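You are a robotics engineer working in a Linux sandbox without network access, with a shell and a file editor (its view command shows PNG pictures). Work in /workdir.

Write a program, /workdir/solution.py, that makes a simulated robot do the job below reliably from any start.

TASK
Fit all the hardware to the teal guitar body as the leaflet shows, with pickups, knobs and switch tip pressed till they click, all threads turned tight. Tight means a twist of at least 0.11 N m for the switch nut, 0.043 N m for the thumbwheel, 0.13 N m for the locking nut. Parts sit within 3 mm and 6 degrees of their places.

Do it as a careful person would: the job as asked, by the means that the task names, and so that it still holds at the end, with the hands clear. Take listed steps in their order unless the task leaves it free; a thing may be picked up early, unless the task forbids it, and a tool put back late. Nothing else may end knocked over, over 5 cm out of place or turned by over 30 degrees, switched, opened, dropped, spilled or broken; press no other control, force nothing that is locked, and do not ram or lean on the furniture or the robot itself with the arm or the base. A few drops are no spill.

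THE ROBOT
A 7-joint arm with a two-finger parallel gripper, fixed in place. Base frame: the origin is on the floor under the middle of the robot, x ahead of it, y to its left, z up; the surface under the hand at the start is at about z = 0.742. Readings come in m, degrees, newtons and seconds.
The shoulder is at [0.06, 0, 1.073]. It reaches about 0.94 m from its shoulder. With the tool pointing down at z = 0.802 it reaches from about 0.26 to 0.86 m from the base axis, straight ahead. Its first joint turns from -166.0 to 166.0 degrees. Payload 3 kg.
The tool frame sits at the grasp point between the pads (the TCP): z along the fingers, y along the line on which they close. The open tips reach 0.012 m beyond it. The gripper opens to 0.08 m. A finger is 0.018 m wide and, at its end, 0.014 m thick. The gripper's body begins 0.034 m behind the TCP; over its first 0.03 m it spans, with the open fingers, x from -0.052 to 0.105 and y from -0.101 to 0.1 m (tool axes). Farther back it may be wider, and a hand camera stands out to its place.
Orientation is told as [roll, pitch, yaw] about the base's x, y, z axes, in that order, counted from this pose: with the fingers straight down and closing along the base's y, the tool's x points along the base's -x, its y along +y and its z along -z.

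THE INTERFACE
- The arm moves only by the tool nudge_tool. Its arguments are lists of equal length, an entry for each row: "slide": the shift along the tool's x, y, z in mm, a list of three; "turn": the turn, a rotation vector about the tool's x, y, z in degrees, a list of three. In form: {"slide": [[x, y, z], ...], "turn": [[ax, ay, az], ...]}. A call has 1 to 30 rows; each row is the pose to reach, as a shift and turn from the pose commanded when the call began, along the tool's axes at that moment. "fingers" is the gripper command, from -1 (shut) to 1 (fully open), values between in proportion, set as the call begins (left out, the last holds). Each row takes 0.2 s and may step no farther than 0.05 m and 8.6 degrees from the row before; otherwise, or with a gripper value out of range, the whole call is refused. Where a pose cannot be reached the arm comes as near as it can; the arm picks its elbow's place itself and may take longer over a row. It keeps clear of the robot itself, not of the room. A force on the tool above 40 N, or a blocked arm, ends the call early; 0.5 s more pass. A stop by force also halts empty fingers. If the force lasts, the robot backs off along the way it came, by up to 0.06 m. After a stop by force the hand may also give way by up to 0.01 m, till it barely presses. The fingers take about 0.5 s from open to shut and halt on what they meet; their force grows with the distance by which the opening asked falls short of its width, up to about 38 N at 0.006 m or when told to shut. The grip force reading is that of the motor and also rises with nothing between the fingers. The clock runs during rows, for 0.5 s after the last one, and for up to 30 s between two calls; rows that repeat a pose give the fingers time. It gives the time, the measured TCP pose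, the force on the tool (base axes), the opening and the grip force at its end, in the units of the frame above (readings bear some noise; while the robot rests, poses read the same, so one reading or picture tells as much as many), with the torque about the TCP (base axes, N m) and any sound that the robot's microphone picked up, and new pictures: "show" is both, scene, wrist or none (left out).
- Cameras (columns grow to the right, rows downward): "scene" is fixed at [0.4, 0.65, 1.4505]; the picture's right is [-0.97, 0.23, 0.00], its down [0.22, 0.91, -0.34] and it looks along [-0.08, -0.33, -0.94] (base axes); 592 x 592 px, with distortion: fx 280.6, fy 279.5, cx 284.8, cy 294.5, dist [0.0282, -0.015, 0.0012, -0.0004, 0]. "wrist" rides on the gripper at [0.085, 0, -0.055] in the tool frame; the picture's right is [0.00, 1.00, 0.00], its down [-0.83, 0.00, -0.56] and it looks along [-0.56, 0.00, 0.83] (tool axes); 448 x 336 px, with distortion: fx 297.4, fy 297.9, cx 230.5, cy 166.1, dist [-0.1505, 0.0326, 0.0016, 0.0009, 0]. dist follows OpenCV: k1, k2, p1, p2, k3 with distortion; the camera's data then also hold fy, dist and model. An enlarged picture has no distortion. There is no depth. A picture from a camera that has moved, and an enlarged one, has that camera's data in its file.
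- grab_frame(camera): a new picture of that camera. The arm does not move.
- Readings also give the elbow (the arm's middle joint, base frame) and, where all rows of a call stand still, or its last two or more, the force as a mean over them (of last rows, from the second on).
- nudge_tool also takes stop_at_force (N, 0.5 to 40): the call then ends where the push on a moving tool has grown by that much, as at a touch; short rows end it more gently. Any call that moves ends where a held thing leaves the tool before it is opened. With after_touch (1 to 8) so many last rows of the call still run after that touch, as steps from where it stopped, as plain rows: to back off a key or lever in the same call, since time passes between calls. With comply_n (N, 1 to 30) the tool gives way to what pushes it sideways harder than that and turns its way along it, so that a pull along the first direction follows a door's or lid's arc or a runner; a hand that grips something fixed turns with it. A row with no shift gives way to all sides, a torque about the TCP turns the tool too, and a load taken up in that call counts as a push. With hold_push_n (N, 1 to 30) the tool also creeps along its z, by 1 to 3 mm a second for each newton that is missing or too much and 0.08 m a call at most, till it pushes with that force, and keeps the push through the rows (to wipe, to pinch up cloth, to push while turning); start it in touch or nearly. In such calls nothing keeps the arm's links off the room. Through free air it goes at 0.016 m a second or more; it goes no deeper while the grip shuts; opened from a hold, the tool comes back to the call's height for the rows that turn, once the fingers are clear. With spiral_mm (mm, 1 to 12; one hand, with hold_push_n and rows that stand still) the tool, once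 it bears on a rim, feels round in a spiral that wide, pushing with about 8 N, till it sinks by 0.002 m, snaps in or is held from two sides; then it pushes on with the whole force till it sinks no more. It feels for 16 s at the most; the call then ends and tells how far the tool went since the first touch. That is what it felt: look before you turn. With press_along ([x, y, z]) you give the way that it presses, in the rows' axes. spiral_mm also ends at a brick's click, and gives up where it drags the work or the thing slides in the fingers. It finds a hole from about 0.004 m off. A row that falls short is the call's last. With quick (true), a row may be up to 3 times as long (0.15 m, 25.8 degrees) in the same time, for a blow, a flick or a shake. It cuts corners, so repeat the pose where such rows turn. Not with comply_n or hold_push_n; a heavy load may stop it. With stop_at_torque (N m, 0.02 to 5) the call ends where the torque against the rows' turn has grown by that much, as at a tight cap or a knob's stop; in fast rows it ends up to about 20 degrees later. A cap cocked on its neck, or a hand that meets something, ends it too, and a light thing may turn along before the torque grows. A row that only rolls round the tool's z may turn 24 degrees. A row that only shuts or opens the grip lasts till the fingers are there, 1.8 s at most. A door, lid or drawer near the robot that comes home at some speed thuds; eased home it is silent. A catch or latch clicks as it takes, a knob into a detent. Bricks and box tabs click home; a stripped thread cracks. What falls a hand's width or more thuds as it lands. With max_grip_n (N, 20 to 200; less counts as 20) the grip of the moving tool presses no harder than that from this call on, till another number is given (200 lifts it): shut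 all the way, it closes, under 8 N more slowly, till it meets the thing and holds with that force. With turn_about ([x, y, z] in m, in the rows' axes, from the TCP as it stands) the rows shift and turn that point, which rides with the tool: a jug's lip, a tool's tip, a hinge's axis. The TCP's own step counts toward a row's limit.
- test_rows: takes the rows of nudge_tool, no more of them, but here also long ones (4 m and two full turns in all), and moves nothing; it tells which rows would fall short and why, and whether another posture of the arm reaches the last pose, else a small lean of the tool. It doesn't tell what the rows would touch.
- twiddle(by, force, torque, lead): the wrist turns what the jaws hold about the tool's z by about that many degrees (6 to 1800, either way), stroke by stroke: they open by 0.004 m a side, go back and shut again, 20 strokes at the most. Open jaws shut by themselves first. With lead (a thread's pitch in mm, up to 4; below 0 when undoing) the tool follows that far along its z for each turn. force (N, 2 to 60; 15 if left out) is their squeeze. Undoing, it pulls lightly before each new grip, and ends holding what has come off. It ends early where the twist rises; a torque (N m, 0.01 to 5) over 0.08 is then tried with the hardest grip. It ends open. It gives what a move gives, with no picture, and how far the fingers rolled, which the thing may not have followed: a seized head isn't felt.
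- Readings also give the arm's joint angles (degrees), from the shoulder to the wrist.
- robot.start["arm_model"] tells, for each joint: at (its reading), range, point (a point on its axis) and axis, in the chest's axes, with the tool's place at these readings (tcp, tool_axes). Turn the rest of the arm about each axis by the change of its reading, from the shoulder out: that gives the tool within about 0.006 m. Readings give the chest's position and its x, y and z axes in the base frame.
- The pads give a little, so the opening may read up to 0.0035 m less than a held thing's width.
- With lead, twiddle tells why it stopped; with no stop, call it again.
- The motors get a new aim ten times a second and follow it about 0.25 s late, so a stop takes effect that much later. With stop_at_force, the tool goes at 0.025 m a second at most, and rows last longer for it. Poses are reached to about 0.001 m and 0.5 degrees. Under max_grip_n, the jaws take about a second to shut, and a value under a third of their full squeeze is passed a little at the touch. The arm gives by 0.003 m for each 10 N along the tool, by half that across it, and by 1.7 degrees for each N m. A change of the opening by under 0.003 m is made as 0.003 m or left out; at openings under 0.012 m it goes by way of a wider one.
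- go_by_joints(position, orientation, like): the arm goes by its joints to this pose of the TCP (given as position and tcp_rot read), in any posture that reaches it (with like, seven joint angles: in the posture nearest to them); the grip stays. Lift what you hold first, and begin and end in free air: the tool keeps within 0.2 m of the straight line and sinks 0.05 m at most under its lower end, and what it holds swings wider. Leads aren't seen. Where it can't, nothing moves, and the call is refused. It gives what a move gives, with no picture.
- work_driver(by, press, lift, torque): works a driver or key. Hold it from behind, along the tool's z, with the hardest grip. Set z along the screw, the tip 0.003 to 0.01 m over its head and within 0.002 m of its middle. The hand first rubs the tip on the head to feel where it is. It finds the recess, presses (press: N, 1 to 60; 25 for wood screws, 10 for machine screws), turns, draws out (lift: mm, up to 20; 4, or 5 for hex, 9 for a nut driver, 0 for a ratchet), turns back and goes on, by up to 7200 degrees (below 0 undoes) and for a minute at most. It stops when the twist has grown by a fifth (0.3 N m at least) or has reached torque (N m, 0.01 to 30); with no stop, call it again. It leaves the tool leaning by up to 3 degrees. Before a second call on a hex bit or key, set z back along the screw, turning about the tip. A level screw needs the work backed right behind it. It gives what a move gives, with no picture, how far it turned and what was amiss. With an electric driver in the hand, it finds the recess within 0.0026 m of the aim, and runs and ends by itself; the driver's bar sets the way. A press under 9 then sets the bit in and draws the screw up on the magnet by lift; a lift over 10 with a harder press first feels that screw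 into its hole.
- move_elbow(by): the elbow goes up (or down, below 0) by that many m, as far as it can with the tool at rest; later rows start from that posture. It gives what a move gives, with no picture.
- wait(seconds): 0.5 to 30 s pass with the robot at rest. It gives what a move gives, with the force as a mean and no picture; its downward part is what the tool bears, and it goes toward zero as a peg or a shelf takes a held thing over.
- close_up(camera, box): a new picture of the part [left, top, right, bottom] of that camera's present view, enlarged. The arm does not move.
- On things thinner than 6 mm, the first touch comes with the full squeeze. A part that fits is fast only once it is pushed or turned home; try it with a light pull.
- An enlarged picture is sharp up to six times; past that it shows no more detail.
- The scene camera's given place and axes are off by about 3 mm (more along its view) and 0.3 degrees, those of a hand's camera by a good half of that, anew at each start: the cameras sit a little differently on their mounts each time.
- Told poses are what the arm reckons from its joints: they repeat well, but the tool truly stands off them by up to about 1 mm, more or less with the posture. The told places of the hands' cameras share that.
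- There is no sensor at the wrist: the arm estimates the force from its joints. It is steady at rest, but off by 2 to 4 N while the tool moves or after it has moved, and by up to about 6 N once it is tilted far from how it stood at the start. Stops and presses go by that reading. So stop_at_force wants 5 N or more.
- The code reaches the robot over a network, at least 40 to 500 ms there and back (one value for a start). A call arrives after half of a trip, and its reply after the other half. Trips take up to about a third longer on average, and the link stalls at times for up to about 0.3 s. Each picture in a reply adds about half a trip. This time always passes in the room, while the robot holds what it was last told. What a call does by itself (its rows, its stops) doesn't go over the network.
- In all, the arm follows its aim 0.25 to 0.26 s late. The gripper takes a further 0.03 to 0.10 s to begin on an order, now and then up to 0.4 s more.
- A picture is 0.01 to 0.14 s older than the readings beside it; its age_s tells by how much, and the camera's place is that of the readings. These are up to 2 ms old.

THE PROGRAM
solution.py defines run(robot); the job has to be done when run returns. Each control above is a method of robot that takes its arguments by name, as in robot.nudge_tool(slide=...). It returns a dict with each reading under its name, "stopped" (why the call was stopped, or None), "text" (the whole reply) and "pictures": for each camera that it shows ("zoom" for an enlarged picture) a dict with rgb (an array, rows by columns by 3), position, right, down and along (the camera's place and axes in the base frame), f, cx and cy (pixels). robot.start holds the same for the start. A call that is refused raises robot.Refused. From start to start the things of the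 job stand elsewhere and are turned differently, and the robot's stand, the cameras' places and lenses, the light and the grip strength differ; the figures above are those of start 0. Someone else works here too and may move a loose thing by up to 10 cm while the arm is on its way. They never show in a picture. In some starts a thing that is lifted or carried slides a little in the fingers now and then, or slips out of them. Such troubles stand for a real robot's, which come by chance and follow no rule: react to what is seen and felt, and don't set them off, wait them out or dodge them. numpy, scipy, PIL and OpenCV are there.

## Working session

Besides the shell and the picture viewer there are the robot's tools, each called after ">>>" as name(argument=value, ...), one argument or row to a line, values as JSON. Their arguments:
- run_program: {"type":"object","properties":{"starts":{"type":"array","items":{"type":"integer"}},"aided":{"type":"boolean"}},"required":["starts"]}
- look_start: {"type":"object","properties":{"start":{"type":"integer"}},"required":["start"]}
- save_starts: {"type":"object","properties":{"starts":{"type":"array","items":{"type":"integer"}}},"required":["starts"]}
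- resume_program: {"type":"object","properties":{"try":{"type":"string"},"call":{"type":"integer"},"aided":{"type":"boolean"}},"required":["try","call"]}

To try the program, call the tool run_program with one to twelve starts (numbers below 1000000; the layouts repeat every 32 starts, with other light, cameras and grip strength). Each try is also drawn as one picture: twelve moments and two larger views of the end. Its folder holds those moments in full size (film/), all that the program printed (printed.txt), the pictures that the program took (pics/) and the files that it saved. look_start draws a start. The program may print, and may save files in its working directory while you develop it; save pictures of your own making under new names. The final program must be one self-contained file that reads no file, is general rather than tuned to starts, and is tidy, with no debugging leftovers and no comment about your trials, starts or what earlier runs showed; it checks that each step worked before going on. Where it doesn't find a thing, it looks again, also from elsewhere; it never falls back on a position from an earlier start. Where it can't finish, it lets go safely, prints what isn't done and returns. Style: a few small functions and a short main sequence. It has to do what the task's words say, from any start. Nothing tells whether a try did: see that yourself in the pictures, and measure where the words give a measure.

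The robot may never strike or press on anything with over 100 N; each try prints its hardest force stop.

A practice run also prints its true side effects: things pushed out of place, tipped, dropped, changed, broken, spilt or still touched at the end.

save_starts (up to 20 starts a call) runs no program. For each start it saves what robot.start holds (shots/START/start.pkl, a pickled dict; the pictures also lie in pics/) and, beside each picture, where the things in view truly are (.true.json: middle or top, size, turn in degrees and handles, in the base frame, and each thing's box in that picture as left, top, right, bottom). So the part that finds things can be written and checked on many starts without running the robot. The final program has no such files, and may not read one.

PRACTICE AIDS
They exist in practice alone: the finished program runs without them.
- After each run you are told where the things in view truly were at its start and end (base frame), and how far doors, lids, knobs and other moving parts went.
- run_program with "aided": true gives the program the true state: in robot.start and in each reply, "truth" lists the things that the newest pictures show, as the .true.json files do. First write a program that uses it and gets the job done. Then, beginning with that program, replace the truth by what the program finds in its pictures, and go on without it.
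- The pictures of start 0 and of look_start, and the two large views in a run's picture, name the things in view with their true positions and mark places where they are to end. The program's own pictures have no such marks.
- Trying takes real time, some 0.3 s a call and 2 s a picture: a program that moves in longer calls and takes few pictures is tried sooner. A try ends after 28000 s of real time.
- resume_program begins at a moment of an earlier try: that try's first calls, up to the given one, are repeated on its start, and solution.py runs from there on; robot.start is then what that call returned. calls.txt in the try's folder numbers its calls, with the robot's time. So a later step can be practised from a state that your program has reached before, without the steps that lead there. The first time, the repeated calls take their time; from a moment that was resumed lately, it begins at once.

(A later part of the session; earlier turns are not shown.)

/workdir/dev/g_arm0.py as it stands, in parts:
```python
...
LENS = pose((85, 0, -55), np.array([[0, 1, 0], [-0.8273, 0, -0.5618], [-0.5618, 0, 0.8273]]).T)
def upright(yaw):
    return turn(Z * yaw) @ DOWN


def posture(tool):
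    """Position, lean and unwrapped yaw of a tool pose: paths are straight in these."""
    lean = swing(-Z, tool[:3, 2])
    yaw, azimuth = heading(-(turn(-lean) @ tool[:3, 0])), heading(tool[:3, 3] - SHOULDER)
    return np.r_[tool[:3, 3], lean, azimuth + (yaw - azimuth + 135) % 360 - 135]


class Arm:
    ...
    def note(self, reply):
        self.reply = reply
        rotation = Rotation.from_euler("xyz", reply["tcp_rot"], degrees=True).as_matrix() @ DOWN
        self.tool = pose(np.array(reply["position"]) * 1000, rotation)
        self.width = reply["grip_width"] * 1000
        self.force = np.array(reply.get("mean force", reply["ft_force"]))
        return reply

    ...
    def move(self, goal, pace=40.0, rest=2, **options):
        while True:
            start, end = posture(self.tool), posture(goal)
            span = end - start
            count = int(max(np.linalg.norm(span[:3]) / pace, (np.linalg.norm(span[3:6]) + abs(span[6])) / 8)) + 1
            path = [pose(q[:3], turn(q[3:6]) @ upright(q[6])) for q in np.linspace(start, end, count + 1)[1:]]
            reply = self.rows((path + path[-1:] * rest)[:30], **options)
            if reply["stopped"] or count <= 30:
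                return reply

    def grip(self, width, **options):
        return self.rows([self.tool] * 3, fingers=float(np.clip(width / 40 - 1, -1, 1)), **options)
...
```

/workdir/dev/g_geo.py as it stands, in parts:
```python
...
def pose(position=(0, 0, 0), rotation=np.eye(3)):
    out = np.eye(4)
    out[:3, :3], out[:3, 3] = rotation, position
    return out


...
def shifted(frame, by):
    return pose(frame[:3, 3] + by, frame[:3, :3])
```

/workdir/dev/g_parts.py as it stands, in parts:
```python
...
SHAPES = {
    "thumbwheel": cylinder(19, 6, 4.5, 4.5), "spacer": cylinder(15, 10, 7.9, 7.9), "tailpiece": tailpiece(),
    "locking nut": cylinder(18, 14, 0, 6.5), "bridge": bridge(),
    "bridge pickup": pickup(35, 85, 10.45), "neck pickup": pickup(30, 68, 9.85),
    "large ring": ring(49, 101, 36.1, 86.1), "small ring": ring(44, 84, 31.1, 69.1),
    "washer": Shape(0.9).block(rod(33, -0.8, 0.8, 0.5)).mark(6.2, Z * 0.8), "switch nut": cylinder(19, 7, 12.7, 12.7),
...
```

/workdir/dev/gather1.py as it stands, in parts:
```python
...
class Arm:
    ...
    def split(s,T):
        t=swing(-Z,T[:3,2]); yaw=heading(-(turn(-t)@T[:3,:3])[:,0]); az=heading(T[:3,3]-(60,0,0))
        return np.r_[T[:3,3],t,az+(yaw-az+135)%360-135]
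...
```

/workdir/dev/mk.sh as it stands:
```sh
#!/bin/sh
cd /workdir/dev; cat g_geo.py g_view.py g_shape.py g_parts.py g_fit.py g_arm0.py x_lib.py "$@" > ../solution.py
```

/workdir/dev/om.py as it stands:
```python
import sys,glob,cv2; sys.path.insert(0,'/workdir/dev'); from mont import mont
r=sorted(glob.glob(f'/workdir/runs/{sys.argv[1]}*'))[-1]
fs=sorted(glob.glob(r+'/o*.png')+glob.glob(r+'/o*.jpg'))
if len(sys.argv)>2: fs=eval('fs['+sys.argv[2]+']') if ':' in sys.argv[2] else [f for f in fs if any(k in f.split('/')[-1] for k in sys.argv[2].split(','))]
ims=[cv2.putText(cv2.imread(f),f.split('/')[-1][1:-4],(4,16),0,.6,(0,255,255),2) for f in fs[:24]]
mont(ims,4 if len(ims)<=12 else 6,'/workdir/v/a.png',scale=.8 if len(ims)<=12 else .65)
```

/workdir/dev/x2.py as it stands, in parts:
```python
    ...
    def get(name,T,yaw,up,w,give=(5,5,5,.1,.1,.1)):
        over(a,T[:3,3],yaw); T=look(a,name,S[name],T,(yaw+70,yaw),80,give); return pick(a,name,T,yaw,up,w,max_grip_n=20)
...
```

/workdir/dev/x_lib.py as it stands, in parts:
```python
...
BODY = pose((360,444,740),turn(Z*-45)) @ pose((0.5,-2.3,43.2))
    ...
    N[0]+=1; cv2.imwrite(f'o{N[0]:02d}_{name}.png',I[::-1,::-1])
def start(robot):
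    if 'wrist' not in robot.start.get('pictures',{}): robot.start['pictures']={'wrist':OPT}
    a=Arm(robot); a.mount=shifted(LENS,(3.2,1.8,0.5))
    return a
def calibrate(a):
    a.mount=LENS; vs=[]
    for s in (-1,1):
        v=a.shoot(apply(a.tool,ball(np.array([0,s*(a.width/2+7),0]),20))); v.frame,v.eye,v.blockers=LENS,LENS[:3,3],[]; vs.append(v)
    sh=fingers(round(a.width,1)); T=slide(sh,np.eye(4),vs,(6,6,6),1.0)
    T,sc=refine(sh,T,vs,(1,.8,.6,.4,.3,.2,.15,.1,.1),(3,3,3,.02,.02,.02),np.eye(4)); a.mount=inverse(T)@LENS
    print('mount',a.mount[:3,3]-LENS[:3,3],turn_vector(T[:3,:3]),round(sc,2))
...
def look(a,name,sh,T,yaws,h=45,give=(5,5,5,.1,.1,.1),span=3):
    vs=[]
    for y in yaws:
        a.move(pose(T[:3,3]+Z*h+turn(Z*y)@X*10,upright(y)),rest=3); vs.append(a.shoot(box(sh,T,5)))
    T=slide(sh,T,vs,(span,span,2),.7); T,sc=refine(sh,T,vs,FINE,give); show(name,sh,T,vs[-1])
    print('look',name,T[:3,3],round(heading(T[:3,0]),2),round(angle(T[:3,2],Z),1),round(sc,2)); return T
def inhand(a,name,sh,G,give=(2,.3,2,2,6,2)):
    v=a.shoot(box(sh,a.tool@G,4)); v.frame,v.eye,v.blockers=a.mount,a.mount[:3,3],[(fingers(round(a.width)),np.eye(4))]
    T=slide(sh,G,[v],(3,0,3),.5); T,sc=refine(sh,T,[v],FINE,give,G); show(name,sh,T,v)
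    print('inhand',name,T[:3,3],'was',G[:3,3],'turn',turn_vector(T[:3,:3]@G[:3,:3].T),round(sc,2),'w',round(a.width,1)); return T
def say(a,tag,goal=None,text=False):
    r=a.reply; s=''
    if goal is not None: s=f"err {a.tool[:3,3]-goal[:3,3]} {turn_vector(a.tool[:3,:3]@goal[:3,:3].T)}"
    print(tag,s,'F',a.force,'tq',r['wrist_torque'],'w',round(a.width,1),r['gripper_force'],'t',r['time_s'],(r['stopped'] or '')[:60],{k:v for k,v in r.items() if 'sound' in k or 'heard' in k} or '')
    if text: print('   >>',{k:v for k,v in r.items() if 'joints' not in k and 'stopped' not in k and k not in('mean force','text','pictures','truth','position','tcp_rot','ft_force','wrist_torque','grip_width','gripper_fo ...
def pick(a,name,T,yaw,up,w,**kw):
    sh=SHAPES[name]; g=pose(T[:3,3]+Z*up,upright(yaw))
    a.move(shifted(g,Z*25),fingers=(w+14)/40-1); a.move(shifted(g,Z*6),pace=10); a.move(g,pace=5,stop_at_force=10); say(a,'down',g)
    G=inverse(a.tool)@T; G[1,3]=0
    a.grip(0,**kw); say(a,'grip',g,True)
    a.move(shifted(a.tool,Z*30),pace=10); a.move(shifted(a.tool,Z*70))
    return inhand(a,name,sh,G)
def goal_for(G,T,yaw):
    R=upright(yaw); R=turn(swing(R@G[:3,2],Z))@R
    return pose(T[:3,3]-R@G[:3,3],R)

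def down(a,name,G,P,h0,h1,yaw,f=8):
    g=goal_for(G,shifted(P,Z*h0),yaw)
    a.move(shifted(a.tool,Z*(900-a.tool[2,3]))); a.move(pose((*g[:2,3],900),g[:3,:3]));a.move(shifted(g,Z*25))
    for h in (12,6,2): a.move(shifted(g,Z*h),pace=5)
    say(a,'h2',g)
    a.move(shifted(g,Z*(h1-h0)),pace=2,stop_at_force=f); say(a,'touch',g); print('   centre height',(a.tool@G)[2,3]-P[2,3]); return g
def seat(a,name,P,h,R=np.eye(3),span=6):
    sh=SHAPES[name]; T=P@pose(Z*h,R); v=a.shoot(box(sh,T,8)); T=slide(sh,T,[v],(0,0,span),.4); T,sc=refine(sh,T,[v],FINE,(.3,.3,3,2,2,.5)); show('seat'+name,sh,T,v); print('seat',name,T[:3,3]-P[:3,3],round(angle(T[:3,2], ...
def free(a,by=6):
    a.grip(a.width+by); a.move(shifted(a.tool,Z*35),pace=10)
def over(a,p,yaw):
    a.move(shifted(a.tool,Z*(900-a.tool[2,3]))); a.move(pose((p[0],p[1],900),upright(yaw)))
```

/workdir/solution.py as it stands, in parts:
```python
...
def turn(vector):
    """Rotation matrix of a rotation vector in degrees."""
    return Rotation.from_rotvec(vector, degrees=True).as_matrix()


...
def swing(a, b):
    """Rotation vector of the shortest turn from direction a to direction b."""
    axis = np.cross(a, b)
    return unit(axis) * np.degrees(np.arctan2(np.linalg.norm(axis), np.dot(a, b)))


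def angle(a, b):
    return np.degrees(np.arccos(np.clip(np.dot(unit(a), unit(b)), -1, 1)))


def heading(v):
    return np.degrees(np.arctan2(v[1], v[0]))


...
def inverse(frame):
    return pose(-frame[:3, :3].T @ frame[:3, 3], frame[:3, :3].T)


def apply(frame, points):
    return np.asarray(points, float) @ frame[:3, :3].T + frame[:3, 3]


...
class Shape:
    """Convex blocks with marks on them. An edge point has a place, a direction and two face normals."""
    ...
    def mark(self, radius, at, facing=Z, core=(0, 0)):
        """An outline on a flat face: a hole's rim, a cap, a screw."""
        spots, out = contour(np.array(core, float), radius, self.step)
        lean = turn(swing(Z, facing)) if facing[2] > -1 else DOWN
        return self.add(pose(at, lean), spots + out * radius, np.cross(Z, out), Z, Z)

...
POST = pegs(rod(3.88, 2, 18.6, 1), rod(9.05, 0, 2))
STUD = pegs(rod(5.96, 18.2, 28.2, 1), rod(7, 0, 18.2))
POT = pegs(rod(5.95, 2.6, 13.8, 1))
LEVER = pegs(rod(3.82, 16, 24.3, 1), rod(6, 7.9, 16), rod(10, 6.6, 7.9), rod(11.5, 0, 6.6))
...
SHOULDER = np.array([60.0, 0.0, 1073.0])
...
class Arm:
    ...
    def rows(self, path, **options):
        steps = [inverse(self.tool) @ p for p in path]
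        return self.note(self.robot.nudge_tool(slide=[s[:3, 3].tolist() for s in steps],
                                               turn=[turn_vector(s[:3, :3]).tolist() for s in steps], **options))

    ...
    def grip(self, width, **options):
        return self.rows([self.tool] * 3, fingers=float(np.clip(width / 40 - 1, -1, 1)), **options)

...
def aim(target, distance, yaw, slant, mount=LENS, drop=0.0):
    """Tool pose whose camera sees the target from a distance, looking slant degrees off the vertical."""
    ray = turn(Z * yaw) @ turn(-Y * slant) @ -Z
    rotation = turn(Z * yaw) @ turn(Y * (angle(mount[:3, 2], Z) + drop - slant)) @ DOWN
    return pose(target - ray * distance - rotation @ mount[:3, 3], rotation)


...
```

>>> resume_program(
  try="011_start0",
  call=34,
)

```text
start 0: the program ran to its end; ended at 954 s after 169 calls; force stops 0; side effects: none; picture: runs/012_start0/film.png
truly, at the start (base frame, m): small pickup ring middle [0.097, 0.592, 0.757], turned 45.0 degrees; large pickup ring middle [0.145, 0.64, 0.757], turned 45.0 degrees; switch washer middle [0.028, 0.588, 0.756], turned -45.0 degrees; bridge middle [0.706, 0.36, 0.751], turned -19.0 degrees; tailpiece middle [0.687, 0.257, 0.755], turned -135.0 degrees; spacer middle [0.47, 0.095, 0.745], turned 143.0 degrees; spacer middle [0.711, 0.288, 0.753], turned 55.0 degrees; neck pickup middle [0.189, 0.792, 0.76], turned 95.0 degrees; bridge pickup middle [0.194, 0.689, 0.761], turned 45.0 degrees; switch nut middle [0.065, 0.552, 0.758], turned -45.0 degrees; switch tip middle [0.015, 0.647, 0.745], turned 134.0 degrees; thumbwheel middle [0.554, 0.297, 0.758], turned -45.0 degrees; locking nut middle [0.578, 0.223, 0.755], turned -2.0 degrees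; thumbwheel middle [0.519, 0.262, 0.758], turned -45.0 degrees; locking nut middle [0.554, 0.131, 0.755], turned 61.0 degrees; volume knob middle [0.512, 0.15, 0.755], turned 38.0 degrees
truly, at the end (base frame, m): small pickup ring middle [0.097, 0.592, 0.757], turned 45.0 degrees; large pickup ring middle [0.145, 0.64, 0.757], turned 45.0 degrees; switch washer middle [0.028, 0.588, 0.756], turned -45.0 degrees; bridge middle [0.706, 0.359, 0.751], turned -19.0 degrees; tailpiece middle [0.441, 0.359, 0.801], turned -45.0 degrees; spacer middle [0.412, 0.33, 0.789], turned 144.0 degrees; spacer middle [0.469, 0.388, 0.789], turned 60.0 degrees; neck pickup middle [0.189, 0.792, 0.76], turned 95.0 degrees; bridge pickup middle [0.194, 0.689, 0.761], turned 45.0 degrees; switch nut middle [0.065, 0.552, 0.758], turned -45.0 degrees; switch tip middle [0.015, 0.647, 0.745], turned 134.0 degrees; thumbwheel middle [0.38, 0.368, 0.789], turned -45.0 degrees; locking nut middle [0.47, 0.389, 0.809], turned -132.0 degrees; thumbwheel middle [0.433, 0.421, 0.789], turned -44.0 degrees; locking nut middle [0.412, 0.331, 0.809], turned -28.0 degrees; volume knob middle [0.512, 0.149, 0.755], turned 38.0 degrees
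1.6 0.1 t 542.8  
grip err [0.29 0.24 0.54] [-0.15 -0.26 -0.  ] F [-0.77  0.19 -1.51] tq [0.03, -0.01, -0.06] w 16.7 18.4 t 544.7  
   >> {} []
inhand locking nut [ 0.27  0.02 13.51] was [ 0.12  0.   14.34] turn [-0.37  0.18  2.2 ] 0.68 w 16.7
h2 err [0.14 0.01 2.54] [-0.18  0.28 -0.  ] F [-0.95  0.42 -0.11] tq [-0.08, -0.05, -0.1] w 16.7 17.6 t 558.0  
touch err [-0.06  0.21 -4.26] [ 0.17 -0.36  0.  ] F [-1.5  0.2  0.6] tq [0.0, 0.0, 0.02] w 16.7 17.6 t 559.8 stopped in row 5: the force on the tool changed by as much a 
   centre height 30.940200554218222
tw  F [-0.84 -0.98  1.1 ] tq [0.15, -0.02, -0.04] w 27.0 0.1 t 627.4  
   >> {'fingers rolled': 1130.0, 'strokes': 7} []
dz -1.1000000000000227
seat locking nut [ 0.07  0.19 28.1 ] 0.5 0.56
tw  F [-0.24  0.21 -1.25] tq [-0.04, 0.05, -0.08] w 27.8 0.1 t 697.1  
   >> {'fingers rolled': 1080.0, 'strokes': 7} []
dz -1.1000000000000227
seat locking nut [ 0.38  0.18 25.28] 0.1 0.56
tw  F [-0.22 -0.16 -0.71] tq [0.29, 0.05, -0.11] w 27.8 0.0 t 749.8 the twist at the wrist rose to the torque asked for 
   >> {'fingers rolled': 442.0, 'strokes': 6} []
dz 0.40000000000009095
seat locking nut [ 0.23 -0.39 25.14] 0.5 0.51
look locking nut [552.96 129.81 754.47] -0.0 0.1 0.45
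down err [ 0.14 -0.11  0.43] [ 0.05  0.09 -0.3 ] F [-0.6   0.99  0.43] tq [0.15, 0.11, -0.08] w 31.9 0.1 t 768.0  
grip err [ 0.14 -0.11  0.43] [ 0.05  0.09 -0.2 ] F [-0.63  1.04  0.5 ] tq [0.12, 0.11, -0.08] w 17.3 17.8 t 769.9  
   >> {} []
inhand locking nut [ 0.13  0.01 14.16] was [ 0.15  0.   13.93] turn [-0.54  0.48 -2.03] 0.66 w 17.3
h2 err [-0.04  0.75  1.73] [ 0.01  0.01 -0.3 ] F [-0.56  0.66 -0.73] tq [0.02, 0.02, 0.02] w 17.3 17.3 t 783.5  
touch err [ 0.26 -0.05 -3.57] [-0.06 -0.06 -0.3 ] F [-0.7  0.9  0.6] tq [-0.02, 0.02, -0.04] w 17.3 17.7 t 785.2 stopped in row 5: the force on the tool changed by as much a 
   centre height 31.63278240768625
tw  F [-0.17  0.56  0.92] tq [-0.04, 0.16, 0.0] w 28.1 0.0 t 854.2  
   >> {'fingers rolled': 1130.0, 'strokes': 7} []
dz -1.3999999999999773
seat locking nut [ 0.25 -0.06 28.49] 0.7 0.6
tw  F [-1.   -0.14 -0.68] tq [0.13, -0.16, 0.03] w 27.3 0.0 t 924.2  
   >> {'fingers rolled': 1080.0, 'strokes': 7} []
dz -2.0
seat locking nut [ 0.51 -0.22 25.48] 0.6 0.52
tw  F [-0.71  0.36 -1.08] tq [0.04, 0.04, -0.1] w 28.1 0.2 t 952.4 the twist at the wrist rose to the torque asked for 
   >> {'fingers rolled': 147.0, 'strokes': 3} []
dz 0.2999999999999545
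seat locking nut [ 0.08 -0.42 25.45] 0.5 0.52
```

```bash
cd /workdir; head -52 runs/012_start0/printed.txt | grep -v '>> {}' | cut -c1-170; python3 dev/om.py 012 seat,tail,nut
```

```text
look peg [431.21 420.89 783.29] -45.0 0.1 0.55
look thumbwheel [518.26 261.18 757.12] -0.0 0.1 0.58
down err [ 0.64  0.02 -0.12] [ 0.07  0.07 -0.1 ] F [ 0.61 -0.57  0.79] tq [0.11, 0.19, 0.01] w 32.9 0.1 t 224.5  
grip err [ 0.64  0.02 -0.12] [ 0.07  0.07 -0.1 ] F [ 0.58 -0.63  0.81] tq [0.11, 0.19, 0.0] w 18.4 18.8 t 226.4  
inhand thumbwheel [ 0.82 -0.02  8.54] was [0.42 0.   8.88] turn [ 0.07  0.19 -0.  ] 0.66 w 18.4
h2 err [0.13 0.37 1.57] [-0.51 -0.35 -0.  ] F [ 0.6  -0.66  0.65] tq [0.09, 0.13, 0.05] w 18.4 18.9 t 239.6  
touch err [  0.23   0.37 -11.93] [0.05 0.08 0.  ] F [-0.5 -1.   0.4] tq [0.16, 0.11, -0.12] w 18.4 18.3 t 242.1 stopped in row 9: the force on the tool changed by as much
   centre height 9.66884425683645
tw  F [-0.78  0.    0.56] tq [0.01, -0.05, 0.09] w 29.2 0.1 t 310.4  
   >> {'fingers rolled': 1120.0, 'strokes': 7} []
tw  F [-0.26  0.89 -0.52] tq [-0.14, 0.1, -0.13] w 30.0 0.1 t 388.7 the twist at the wrist rose to the torque asked for 
   >> {'fingers rolled': 1043.0, 'strokes': 8} []
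seat thumbwheel [ 0.04 -0.09  5.03] 0.4 0.63
look peg [469.01 388.94 783.05] -45.0 0.1 0.43
look spacer [709.72 287.36 751.92] -0.0 0.1 0.58
down err [ 0.18 -0.16 -0.42] [-0.2  0.2 -0.1] F [0.62 0.51 0.83] tq [-0.1, 0.04, -0.04] w 30.0 0.1 t 414.1  
grip err [ 0.18 -0.26 -0.22] [-0.3 -0.1 -0.2] F [0.75 0.09 0.98] tq [0.05, 0.05, 0.0] w 13.8 18.9 t 416.1  
inhand spacer [0.52 0.02 7.65] was [0.15 0.   8.58] turn [-0.11  0.8   0.  ] 0.75 w 13.8
h2 err [-0.25  0.14  2.69] [0.07 0.29 0.2 ] F [-0.3  -0.65  0.63] tq [0.15, 0.24, 0.0] w 13.8 18.5 t 429.6  
touch err [  0.35   0.24 -28.01] [ 0.07 -0.11 -0.3 ] F [-1.48 -1.88  6.22] tq [0.06, 0.04, 0.07] w 13.8 19.0 t 434.1  
   centre height 5.18899944433997
seat spacer [0.14 0.16 5.13] 0.5 0.53
look peg [410.93 331.21 783.11] -45.0 0.0 0.37
look spacer [469.21  95.08 744.58] -0.0 0.1 0.66
down err [0.09 0.12 5.92] [-0.1  0.   0. ] F [ 0.4 -0.2  1.2] tq [-0.03, 0.27, 0.05] w 28.9 0.0 t 463.5 stopped in row 3: the force on the tool changed by as much a 
grip err [0.19 0.42 6.22] [-0.1 -0.   0.1] F [ 0.79 -0.26  0.28] tq [-0.03, 0.23, -0.01] w 13.8 18.0 t 465.4  
inhand spacer [ 0.03  0.06 15.31] was [ 0.09  0.   14.92] turn [ 0.01  0.26 -0.29] 0.82 w 13.8
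h2 err [ 0.53 -0.97  1.58] [ 0.15  0.23 -0.1 ] F [-0.06 -0.63  1.67] tq [0.14, 0.18, -0.1] w 13.8 17.7 t 479.2  
touch err [ -0.17   0.23 -28.02] [ 0.05 -0.27 -0.1 ] F [-0.3 -0.7  1.5] tq [0.14, 0.06, 0.06] w 13.8 18.2 t 483.2 stopped in row 16: the force on the tool changed by as m
   centre height 5.178200965120595
seat spacer [-0.1   0.07  5.05] 0.3 0.54
look tail [685.92 256.04 753.69] -135.25 8.7 0.51
down err [0.47 0.33 0.07] [-0.11 -0.39  0.06] F [-0.47 -0.3   1.27] tq [-0.06, -0.05, -0.09] w 31.9 0.1 t 503.0  
grip err [ 0.47  0.33 -0.03] [-0.04 -0.32  0.06] F [-0.41 -0.31  1.33] tq [-0.03, 0.01, -0.09] w 17.8 22.8 t 504.7  
inhand tailpiece [ 0.21 -0.09  5.36] was [0.12 0.   6.08] turn [-4.63  0.08 -0.06] 0.45 w 17.8
h2 err [0.07 0.45 2.58] [0.   0.2  0.04] F [-0.39 -0.83 -0.67] tq [0.09, -0.01, 0.07] w 17.8 23.3 t 519.7  
touch err [ -0.33   0.35 -17.72] [0.   0.2  0.04] F [-3.16 -1.29  7.6 ] tq [0.04, 0.08, 0.01] w 17.8 23.4 t 523.2 stopped in row 14: the force on the tool changed by as m
   centre height 17.979212033937984
seat tailpiece [-0.03  0.02 17.14] 0.6 0.49
look locking nut [577.81 222.56 753.86] 0.0 0.1 0.44
down err [0.19 0.24 0.84] [-0.15 -0.26 -0.  ] F [-0.97  0.2  -1.26] tq [-0.08, 0.0, -0.05] w 31.6 0.1 t 542.8  
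grip err [0.29 0.24 0.54] [-0.15 -0.26 -0.  ] F [-0.77  0.19 -1.51] tq [0.03, -0.01, -0.06] w 16.7 18.4 t 544.7  
inhand locking nut [ 0.27  0.02 13.51] was [ 0.12  0.   14.34] turn [-0.37  0.18  2.2 ] 0.68 w 16.7
h2 err [0.14 0.01 2.54] [-0.18  0.28 -0.  ] F [-0.95  0.42 -0.11] tq [-0.08, -0.05, -0.1] w 16.7 17.6 t 558.0  
touch err [-0.06  0.21 -4.26] [ 0.17 -0.36  0.  ] F [-1.5  0.2  0.6] tq [0.0, 0.0, 0.02] w 16.7 17.6 t 559.8 stopped in row 5: the force on the tool changed by as much a 
   centre height 30.940200554218222
tw  F [-0.84 -0.98  1.1 ] tq [0.15, -0.02, -0.04] w 27.0 0.1 t 627.4  
   >> {'fingers rolled': 1130.0, 'strokes': 7} []
```

View /workdir/v/a.png

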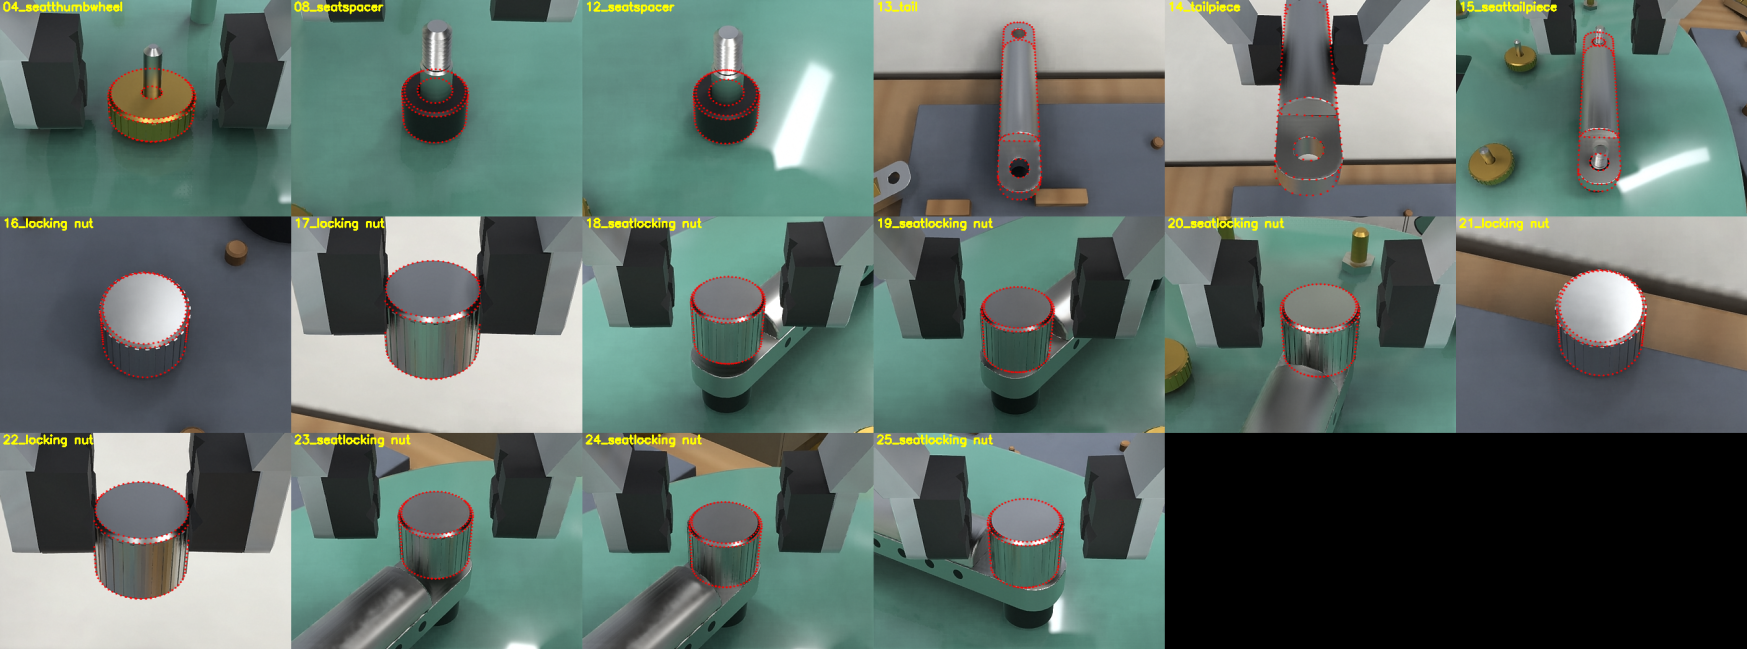

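```bash
cd /workdir; cat > dev/x3.py <<'E'
def run(robot):
    a=start(robot); S=SHAPES; a.mount=shifted(LENS,(2.9,1.6,.3))
    def tr(name,p):
        t=robot.grab_frame(camera='wrist').get('truth'); t=t['things'] if isinstance(t,dict) else t
        return [(x['yaw'],x['centre'][2]) for x in t if x['name']==name and np.linalg.norm(np.array(x['centre'][:2])*1000-p[:2])<8]
    for name,p,h,lead in (('thumbwheel',np.array([431.2,420.9,783.3]),15,.7),('locking nut',np.array([410.93,331.21,783.1]),38.5,1)):
        over(a,p,0); g=pose(p+Z*h,upright(0)); a.move(shifted(g,Z*10),fingers=-.3); a.move(g,pace=3); print(tr(name,p))
        for tq in (.05,.08,.12,.2,.3,.45,.7,1.0):
            a.note(robot.twiddle(by=360,force=15,torque=tq,lead=lead)); r=a.reply
            print(name,tq,r['fingers rolled'],r['strokes'],(r['stopped'] or '')[:90],{k:v for k,v in r.items() if 'sound' in k or 'hear' in k or 'micro' in k},tr(name,p))
            a.move(pose(g[:3,3],a.tool[:3,:3]))
    print(r['text'])
    a.move(shifted(a.tool,Z*40))
E
dev/mk.sh x3.py; python3 -c "import solution"
```

```text
(no output)
```

>>> resume_program(
  try="012_start0",
  call=169,
  aided=true,
)

```text
start 0: the program did not end by itself; ended at 21869 s after 23227 calls; force stops 0; side effects: none; picture: runs/013_start0/film.png
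truly, at the start (base frame, m): small pickup ring middle [0.097, 0.592, 0.757], turned 45.0 degrees; large pickup ring middle [0.145, 0.64, 0.757], turned 45.0 degrees; switch washer middle [0.028, 0.588, 0.756], turned -45.0 degrees; bridge middle [0.706, 0.36, 0.751], turned -19.0 degrees; tailpiece middle [0.687, 0.257, 0.755], turned -135.0 degrees; spacer middle [0.47, 0.095, 0.745], turned 143.0 degrees; spacer middle [0.711, 0.288, 0.753], turned 55.0 degrees; neck pickup middle [0.189, 0.792, 0.76], turned 95.0 degrees; bridge pickup middle [0.194, 0.689, 0.761], turned 45.0 degrees; switch nut middle [0.065, 0.552, 0.758], turned -45.0 degrees; switch tip middle [0.015, 0.647, 0.745], turned 134.0 degrees; thumbwheel middle [0.554, 0.297, 0.758], turned -45.0 degrees; locking nut middle [0.578, 0.223, 0.755], turned -2.0 degrees; thumbwheel middle [0.519, 0.262, 0.758], turned -45.0 degrees; locking nut middle [0.554, 0.131, 0.755], turned 61.0 degrees; volume knob middle [0.512, 0.15, 0.755], turned 38.0 degrees
truly, at the end (base frame, m): small pickup ring middle [0.097, 0.592, 0.757], turned 45.0 degrees; large pickup ring middle [0.145, 0.64, 0.757], turned 45.0 degrees; switch washer middle [0.028, 0.588, 0.756], turned -45.0 degrees; bridge middle [0.706, 0.359, 0.751], turned -19.0 degrees; tailpiece middle [0.441, 0.361, 0.801], turned -45.0 degrees; spacer middle [0.47, 0.39, 0.789], turned 59.0 degrees; neck pickup middle [0.189, 0.792, 0.76], turned 95.0 degrees; bridge pickup middle [0.194, 0.689, 0.761], turned 45.0 degrees; switch nut middle [0.065, 0.552, 0.758], turned -45.0 degrees; switch tip middle [0.015, 0.647, 0.745], turned 134.0 degrees; thumbwheel middle [0.38, 0.369, 0.789], turned -45.0 degrees; locking nut middle [0.47, 0.389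, 0.809], turned -26.0 degrees; thumbwheel middle [0.432, 0.421, 0.789], turned -44.0 degrees; locking nut middle [0.554, 0.13, 0.755], turned 61.0 degrees; volume knob middle [0.512, 0.149, 0.755], turned 38.0 degrees; tone knob middle [0.455, 0.171, 0.755], turned -45.0 degrees
```

```bash
cd /workdir; head -c 1500 runs/013_start0/printed.txt; sed -n '120,185p' runs/013_start0/calls.txt | tr '\n' ';'; echo; sed -n '120,170p' runs/012_start0/calls.txt | tr '\n' ';'; ls runs/013_start0 | head; du -sh runs/013_start0
```

```text
120 485.1 s nudge_tool;121 487.0 s nudge_tool;122 487.2 s close_up;123 488.9 s nudge_tool;124 491.6 s nudge_tool;125 494.7 s nudge_tool;126 494.9 s close_up;127 498.1 s nudge_tool;128 498.3 s close_up;129 500.0 s nudge_tool;130 501.5 s nudge_tool;131 503.0 s nudge_tool;132 504.7 s nudge_tool;133 506.6 s nudge_tool;134 508.1 s nudge_tool;135 508.3 s close_up;136 509.9 s nudge_tool;137 513.7 s nudge_tool;138 515.2 s nudge_tool;139 516.9 s nudge_tool;140 518.4 s nudge_tool;141 519.7 s nudge_tool;142 523.2 s nudge_tool;143 524.5 s nudge_tool;144 526.4 s nudge_tool;145 526.6 s close_up;146 528.2 s nudge_tool;147 531.4 s nudge_tool;148 534.5 s nudge_tool;149 534.7 s close_up;150 537.9 s nudge_tool;151 538.1 s close_up;152 539.8 s nudge_tool;153 541.3 s nudge_tool;154 542.8 s nudge_tool;155 544.7 s nudge_tool;156 546.6 s nudge_tool;157 548.1 s nudge_tool;158 548.4 s close_up;159 549.8 s nudge_tool;160 552.0 s nudge_tool;161 553.5 s nudge_tool;162 555.2 s nudge_tool;163 556.7 s nudge_tool;164 558.0 s nudge_tool;165 559.8 s nudge_tool;166 627.4 s twiddle;167 627.6 s close_up;168 629.1 s nudge_tool;169 697.1 s twiddle;170 698.6 s nudge_tool;171 701.1 s nudge_tool;172 702.8 s nudge_tool;173 703.7 s nudge_tool;174 704.6 s nudge_tool;175 705.5 s nudge_tool;176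 706.4 s nudge_tool;177 707.3 s nudge_tool;178 708.2 s nudge_tool;179 709.1 s nudge_tool;180 710.1 s nudge_tool;181 711.0 s nudge_tool;182 711.9 s nudge_tool;183 712.8 s nudge_tool;184 713.7 s nudge_tool;185 714.6 s nudge_tool;
120 485.1 s nudge_tool;121 487.0 s nudge_tool;122 487.2 s close_up;123 488.9 s nudge_tool;124 491.6 s nudge_tool;125 494.7 s nudge_tool;126 494.9 s close_up;127 498.1 s nudge_tool;128 498.3 s close_up;129 500.0 s nudge_tool;130 501.5 s nudge_tool;131 503.0 s nudge_tool;132 504.7 s nudge_tool;133 506.6 s nudge_tool;134 508.1 s nudge_tool;135 508.3 s close_up;136 509.9 s nudge_tool;137 513.7 s nudge_tool;138 515.2 s nudge_tool;139 516.9 s nudge_tool;140 518.4 s nudge_tool;141 519.7 s nudge_tool;142 523.2 s nudge_tool;143 524.5 s nudge_tool;144 526.4 s nudge_tool;145 526.6 s close_up;146 528.2 s nudge_tool;147 531.4 s nudge_tool;148 534.5 s nudge_tool;149 534.7 s close_up;150 537.9 s nudge_tool;151 538.1 s close_up;152 539.8 s nudge_tool;153 541.3 s nudge_tool;154 542.8 s nudge_tool;155 544.7 s nudge_tool;156 546.6 s nudge_tool;157 548.1 s nudge_tool;158 548.4 s close_up;159 549.8 s nudge_tool;160 552.0 s nudge_tool;161 553.5 s nudge_tool;162 555.2 s nudge_tool;163 556.7 s nudge_tool;164 558.0 s nudge_tool;165 559.8 s nudge_tool;166 627.4 s twiddle;167 627.6 s close_up;168 629.1 s nudge_tool;169 697.1 s twiddle;170 697.3 s close_up;calls.txt
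film
film.png
printed.txt
solution.py
4.1M	runs/013_start0
```

View /workdir/runs/013_start0/film.png

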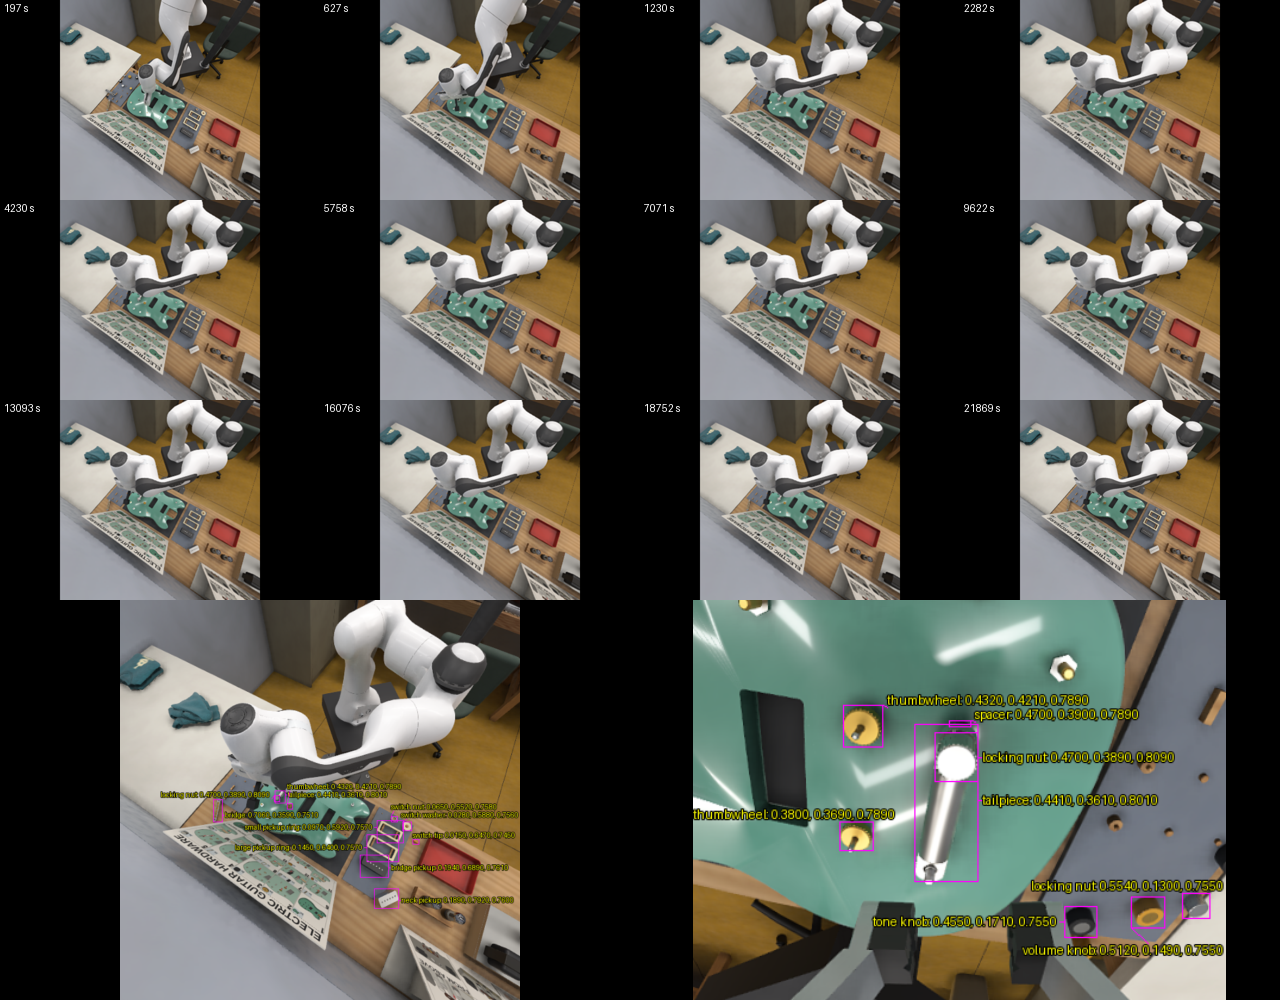

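```bash
cd /workdir
for r in 011_start0 012_start0; do stat -c '%y %n' runs/$r/solution.py runs/$r/o01* runs/$r/printed.txt runs/$r/film.png; done; stat -c '%y %n' runs/012_start0/o*.png | cut -c12-19,52- | tr '\n' ' '; tail -2 runs/012_start0/calls.txt
python3 - <<'E'
s=open('/workdir/dev/g_arm0.py').read()
s=s.replace('''def posture(tool):
    """Position, lean and unwrapped yaw of a tool pose: paths are straight in these."""''','''def posture(tool, wrist=-45.0):
    """Position, lean and yaw of a tool pose, the yaw unwrapped for a last joint near this angle."""''')
s=s.replace("azimuth + (yaw - azimuth + 135) % 360 - 135]","azimuth - wrist + (yaw - azimuth + wrist + 180) % 360 - 180]")
s=s.replace('''        while True:
            start, end = posture(self.tool), posture(goal)''','''        for _ in range(4):
            start, end = posture(self.tool, self.reply["joint angles"][6]), posture(goal)''')
s=s.replace('''            if reply["stopped"] or count <= 30:
                return reply
''','''            if reply["stopped"] or count <= 30:
                break
        return reply
''')
open('/workdir/dev/g_arm0.py','w').write(s)
s=open('/workdir/dev/x_lib.py').read()
s=s.replace('''def start(robot):
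''','''class Dog:
    def __init__(s,r,limit=900): s.r,s.n,s.t,s.limit,s.start=r,0,time.time(),limit,r.start; s.Refused=r.Refused
    def __getattr__(s,k):
        s.n+=1
        if s.n>600 or time.time()-s.t>s.limit: raise SystemExit('watchdog')
        return getattr(s.r,k)
def start(robot):
    import signal; signal.alarm(1200); robot=Dog(robot)
''')
open('/workdir/dev/x_lib.py','w').write(s)
E
dev/mk.sh x3.py; python3 -c "import solution"; grep -n "while" solution.py
```

```text
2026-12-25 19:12:07.556856616 +0000 runs/011_start0/solution.py
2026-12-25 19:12:23.440538549 +0000 runs/011_start0/o01_post.png
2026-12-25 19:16:01.525485486 +0000 runs/011_start0/printed.txt
1970-01-01 00:00:00.000000000 +0000 runs/011_start0/film.png
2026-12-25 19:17:56.189310316 +0000 runs/012_start0/solution.py
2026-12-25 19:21:37.797497776 +0000 runs/012_start0/o01_peg.png
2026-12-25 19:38:08.905534001 +0000 runs/012_start0/printed.txt
1970-01-01 00:00:00.000000000 +0000 runs/012_start0/film.png
19:21:37/o01_peg.png 19:21:46/o02_thumbwheel.png 19:21:59/o03_thumbwheel.png 19:24:32/o04_seatthumbwheel.png 19:24:41/o05_peg.png 19:24:50/o06_spacer.png 19:25:00/o07_spacer.png 19:25:23/o08_seatspacer.png 19:25:31/o09_peg.png 19:25:40/o10_spacer.png 19:25:52/o11_spacer.png 19:26:12/o12_seatspacer.png 19:26:22/o13_tail.png 19:26:32/o14_tailpiece.png 19:26:56/o15_seattailpiece.png 19:27:07/o16_locking nut.png 19:27:18/o17_locking nut.png 19:29:08/o18_seatlocking nut.png 19:30:59/o19_seatlocking nut.png 19:32:35/o20_seatlocking nut.png 19:32:46/o21_locking nut.png 19:32:59/o22_locking nut.png 19:35:05/o23_seatlocking nut.png 19:36:54/o24_seatlocking nut.png 19:38:08/o25_seatlocking nut.png 202 952.6 s close_up
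203 954.1 s nudge_tool
```

```bash
cd /workdir; python3 - <<'E'
s=open('/workdir/dev/x_lib.py').read()
s=s.replace("{k:v for k,v in r.items() if 'sound' in k or 'heard' in k} or '')","snd(r))")
s+='''
KNOWN=('text','pictures','truth','position','tcp_rot','ft_force','wrist_torque','grip_width','gripper_force','time_s','stopped','joint angles','elbow','chest position','chest axes','mean force','fingers rolled','strokes')
def snd(r): return {k:v for k,v in r.items() if k not in KNOWN and 'joints allow' not in k and 'stopped in' not in k} or ''
'''
s=s.replace("    say(a,'h2',g)\n","").replace("; say(a,'down',g)","").replace("; say(a,'grip',g,True)","")
open('/workdir/dev/x_lib.py','w').write(s)
E
cat > dev/x4.py <<'E'
def run(robot):
    import os
    n=int(os.getcwd().split('start')[-1])//32
    a=start(robot); robot=a.robot; S=SHAPES; ANY=(5,5,5,15,15,15)
    a.move(pose(apply(BODY,(0,0,160)),upright(45))); a.move(aim(apply(BODY,(100,-70,0)),150,-45,10,drop=20)); calibrate(a)
    def get(name,T,yaw,up,w,give=(5,5,5,.1,.1,.1),g=20):
        over(a,T[:3,3],yaw); T=look(a,name,S[name],T,(yaw+70,yaw),80,give); return pick(a,name,T,yaw,up,w,max_grip_n=g)
    def peg(sh,xy,give=(5,5,5,.1,.1,.1)):
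        over(a,apply(BODY,(*xy,0)),45); return look(a,'peg',sh,BODY@pose((*xy,0)),(-25,65),70,give)
    def tr(name,p):
        t=robot.grab_frame(camera='wrist').get('truth'); t=t['things'] if isinstance(t,dict) else t
        return [(x['yaw'],x['centre'][2]) for x in t if x['name']==name and np.linalg.norm(np.array(x['centre'][:2])*1000-p[:2])<8]
    def spin(name,P,D,lead,total):
        az=heading(P[:3,3]-SHOULDER); t0=a.reply['time_s']; z=a.tool[2,3]; done=0
        for k in range(12):
            y0=posture(a.tool,a.reply['joint angles'][6])[6]; by=min(y0-(az-95),total-done); c=int(by/23)+1
            a.rows([pose((*P[:2,3],z),upright(y0))]*3*(k>0)+[pose((*P[:2,3],z-lead*by*(i+1)/c/360),upright(y0-by*(i+1)/c)) for i in range(c)],fingers=(D-4)/40-1,max_grip_n=200,stop_at_torque=.3)
            y1=posture(a.tool,a.reply['joint angles'][6])[6]; done+=y0-y1; z-=lead*(y0-y1)/360
            say(a,f'stroke {y0-y1:.0f} {a.tool[:3,3]-P[:3,3]} j7 {a.reply["joint angles"][6]}')
            top=az+190 if done<total-5 and not a.reply['stopped'] else az+90; c=int(abs(top-y1)/23)+1
            a.rows([a.tool]*3+[pose((*P[:2,3],z),upright(y1+(top-y1)*(i+1)/c)) for i in range(c)],fingers=(D+9)/40-1)
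            if top<az+100: break
        print('spun',done,a.reply['time_s']-t0,tr(name,P[:3,3]))
    def ladder(name,P,h,lead,up):
        seat(a,name,P,h); g=shifted(P,Z*(h+up))
        for tq in (.05,.12,.2,.3,.5,.9):
            a.move(pose(g[:3,3],a.tool[:3,:3]))
            a.note(robot.twiddle(by=720,force=15,torque=tq,lead=lead)); r=a.reply
            print(name,tq,r['fingers rolled'],r['strokes'],(r['stopped'] or '')[:90],snd(r),tr(name,P[:3,3]),r['time_s'])
            if snd(r) and 'crack' in str(snd(r)): break
        seat(a,name,P,h); a.move(shifted(a.tool,Z*40))
    def press(G,P,fs=(15,25,35)):
        for f in fs:
            a.move(shifted(a.tool,-Z*16),pace=1.5,stop_at_force=f); say(a,f'press {f} centre {(a.tool@G)[2,3]-P[2,3]:.2f}')
    def yaw_for(G,P):
        R=goal_for(G,P,45); return 45+(heading(P[:3,0])-heading((R@G)[:3,0])+90)%180-90
    if n==0:
        P=peg(POST,(66,37)); G=get('thumbwheel',pose((518.6,261.1,757.3)),45,9,19); down(a,'',G,P,21.6,4,150)
        spin('thumbwheel',P,19,.7,1900); ladder('thumbwheel',P,5,.7,9)
    if n==1:
        P=peg(LEVER,(-128.8,-88)); G=get('washer',pose((28.1,587.5,755.2)),90,9,33); down(a,'',G,P,25.1,3,90); free(a); seat(a,'washer',P,1)
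        G=get('switch nut',pose((64.9,550.8,757.7)),90,9.5,19); down(a,'',G,P,27.8,4,150); inhand(a,'sn',S['switch nut'],G)
        spin('switch nut',P,19,1.0,900); seat(a,'switch nut',P,6); ladder('switch nut',P,5.1,1.0,9.5)
    if n==2:
        P=peg(Shape(1.).mark(3,(0,0,0),core=(15,40)),(15.3,0),(5,5,5,.1,.1,2))
        G=get('bridge pickup',pose((194.4,688.6,760),turn(Z*45)),135,17,35,(5,5,5,.1,.1,3),40); down(a,'',G,P,13,-10,yaw_for(G,P)); inhand(a,'bp',S['bridge pickup'],G); press(G,P); inhand(a,'bp',S['bridge pickup'],G); free(a); seat(a,'bridge pickup',P,-3,span=8)
        G=get('large ring',pose((145,639.2,756.6),turn(Z*45)),135,9,49,(5,5,5,.1,.1,3)); down(a,'',G,P,16,2,yaw_for(G,P)); free(a); seat(a,'large ring',P,3)
    if n==3:
        P=peg(POT,(154.8,85.8)); G=get('volume knob',pose((511.4,149.5,754.6)),0,10,25,g=40); down(a,'',G,P,21,5,0); press(G,P); inhand(a,'k',S['volume knob'],G); free(a); seat(a,'volume knob',P,10)
        ax=turn(Z*134.4)@X; T=pose((15,645.8,744.5),turn(swing(Z,ax))); over(a,T[:3,3],134); T=look(a,'tip',S['switch tip'],T,(60,134),90,(5,5,5,5,5,10)); ax=T[:3,2]; h=heading(ax)
        R=upright(h+180)@turn(Y*-42); print('z',R[:,2],'x',R[:,0],'ax',ax); g=pose(T[:3,3]-R[:,2]*11+ax*3,R); print('tcp',g[:3,3])
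        a.move(shifted(g,Z*60),fingers=-.4); a.move(shifted(g,Z*8),pace=10); a.move(g,pace=4,stop_at_force=8); say(a,'tipdown',g); print(a.reply['joint angles'])
        G=inverse(a.tool)@T; G[1,3]=0; a.grip(0,max_grip_n=20); a.move(shifted(a.tool,Z*100),pace=15); G=inhand(a,'tip',S['switch tip'],G)
        Q=BODY@pose((70,-100,0)); R=upright(225)@turn(Y*30); print('axis then',R@G[:3,2]); g=pose(Q[:3,3]+Z*9.5-R@G[:3,3],R)
        a.move(shifted(g,Z*80)); a.move(shifted(g,Z*8),pace=10); a.move(shifted(g,-Z*3),pace=2,stop_at_force=6); say(a,'set',g); print(a.reply['joint angles']); free(a,10)
        T=look(a,'tip',S['switch tip'],shifted(Q,Z*8.5),(160,90),60,span=8); P=peg(LEVER,(-128.8,-88)); G=pick(a,'switch tip',T,90,11,10.4,max_grip_n=40)
        down(a,'',G,P,32.8,20,90); press(G,P,(12,20,30)); inhand(a,'tip',S['switch tip'],G); free(a); seat(a,'switch tip',P,25)
    if n==4:
        P=peg(STUD,(115,-41)); G=get('locking nut',pose((578,222.9,754.3)),45,13.5,18); down(a,'',G,P,35.2,24,150)
        spin('locking nut',P,18,1.0,1900); ladder('locking nut',P,25,1.0,13.5)
E
dev/mk.sh x4.py; python3 - <<'E'
import sys; sys.path.insert(0,'/workdir')
from solution import *
for h in (134,):
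  for p in (-42,42):
    for y in (h,h+180):
        R=upright(y)@turn(Y*p); print(y,p,'z.ax',R[:,2]@(turn(Z*h)@X),'cam side z',R[2,0], 'after set', (upright(225)@turn(Y*(-30 if p>0 else 30))@R.T@(turn(Z*h)@X)))
E
```

```text
134 -42 z.ax 0.6691306063588583 cam side z -0.6691306063588582 after set [-0.22 -0.22 -0.95]
314 -42 z.ax -0.6691306063588583 cam side z -0.6691306063588582 after set [0.22 0.22 0.95]
134 42 z.ax -0.6691306063588583 cam side z 0.6691306063588582 after set [-0.22 -0.22  0.95]
314 42 z.ax 0.6691306063588583 cam side z 0.6691306063588582 after set [ 0.22  0.22 -0.95]
```

```bash
cd /workdir; sed -i 's/R=upright(h+180)@turn(Y\*-42)/R=upright(h)@turn(Y*42)/; s/R=upright(225)@turn(Y\*30)/R=upright(45)@turn(Y*-35)/' dev/x4.py; dev/mk.sh x4.py; python3 -c "import solution"; (sleep 60; top -b -n 2 -d 20 | grep -A12 '^top' | tail -14 > /tmp/top.txt) > /dev/null 2>&1 &
```

```text
(no output)
```

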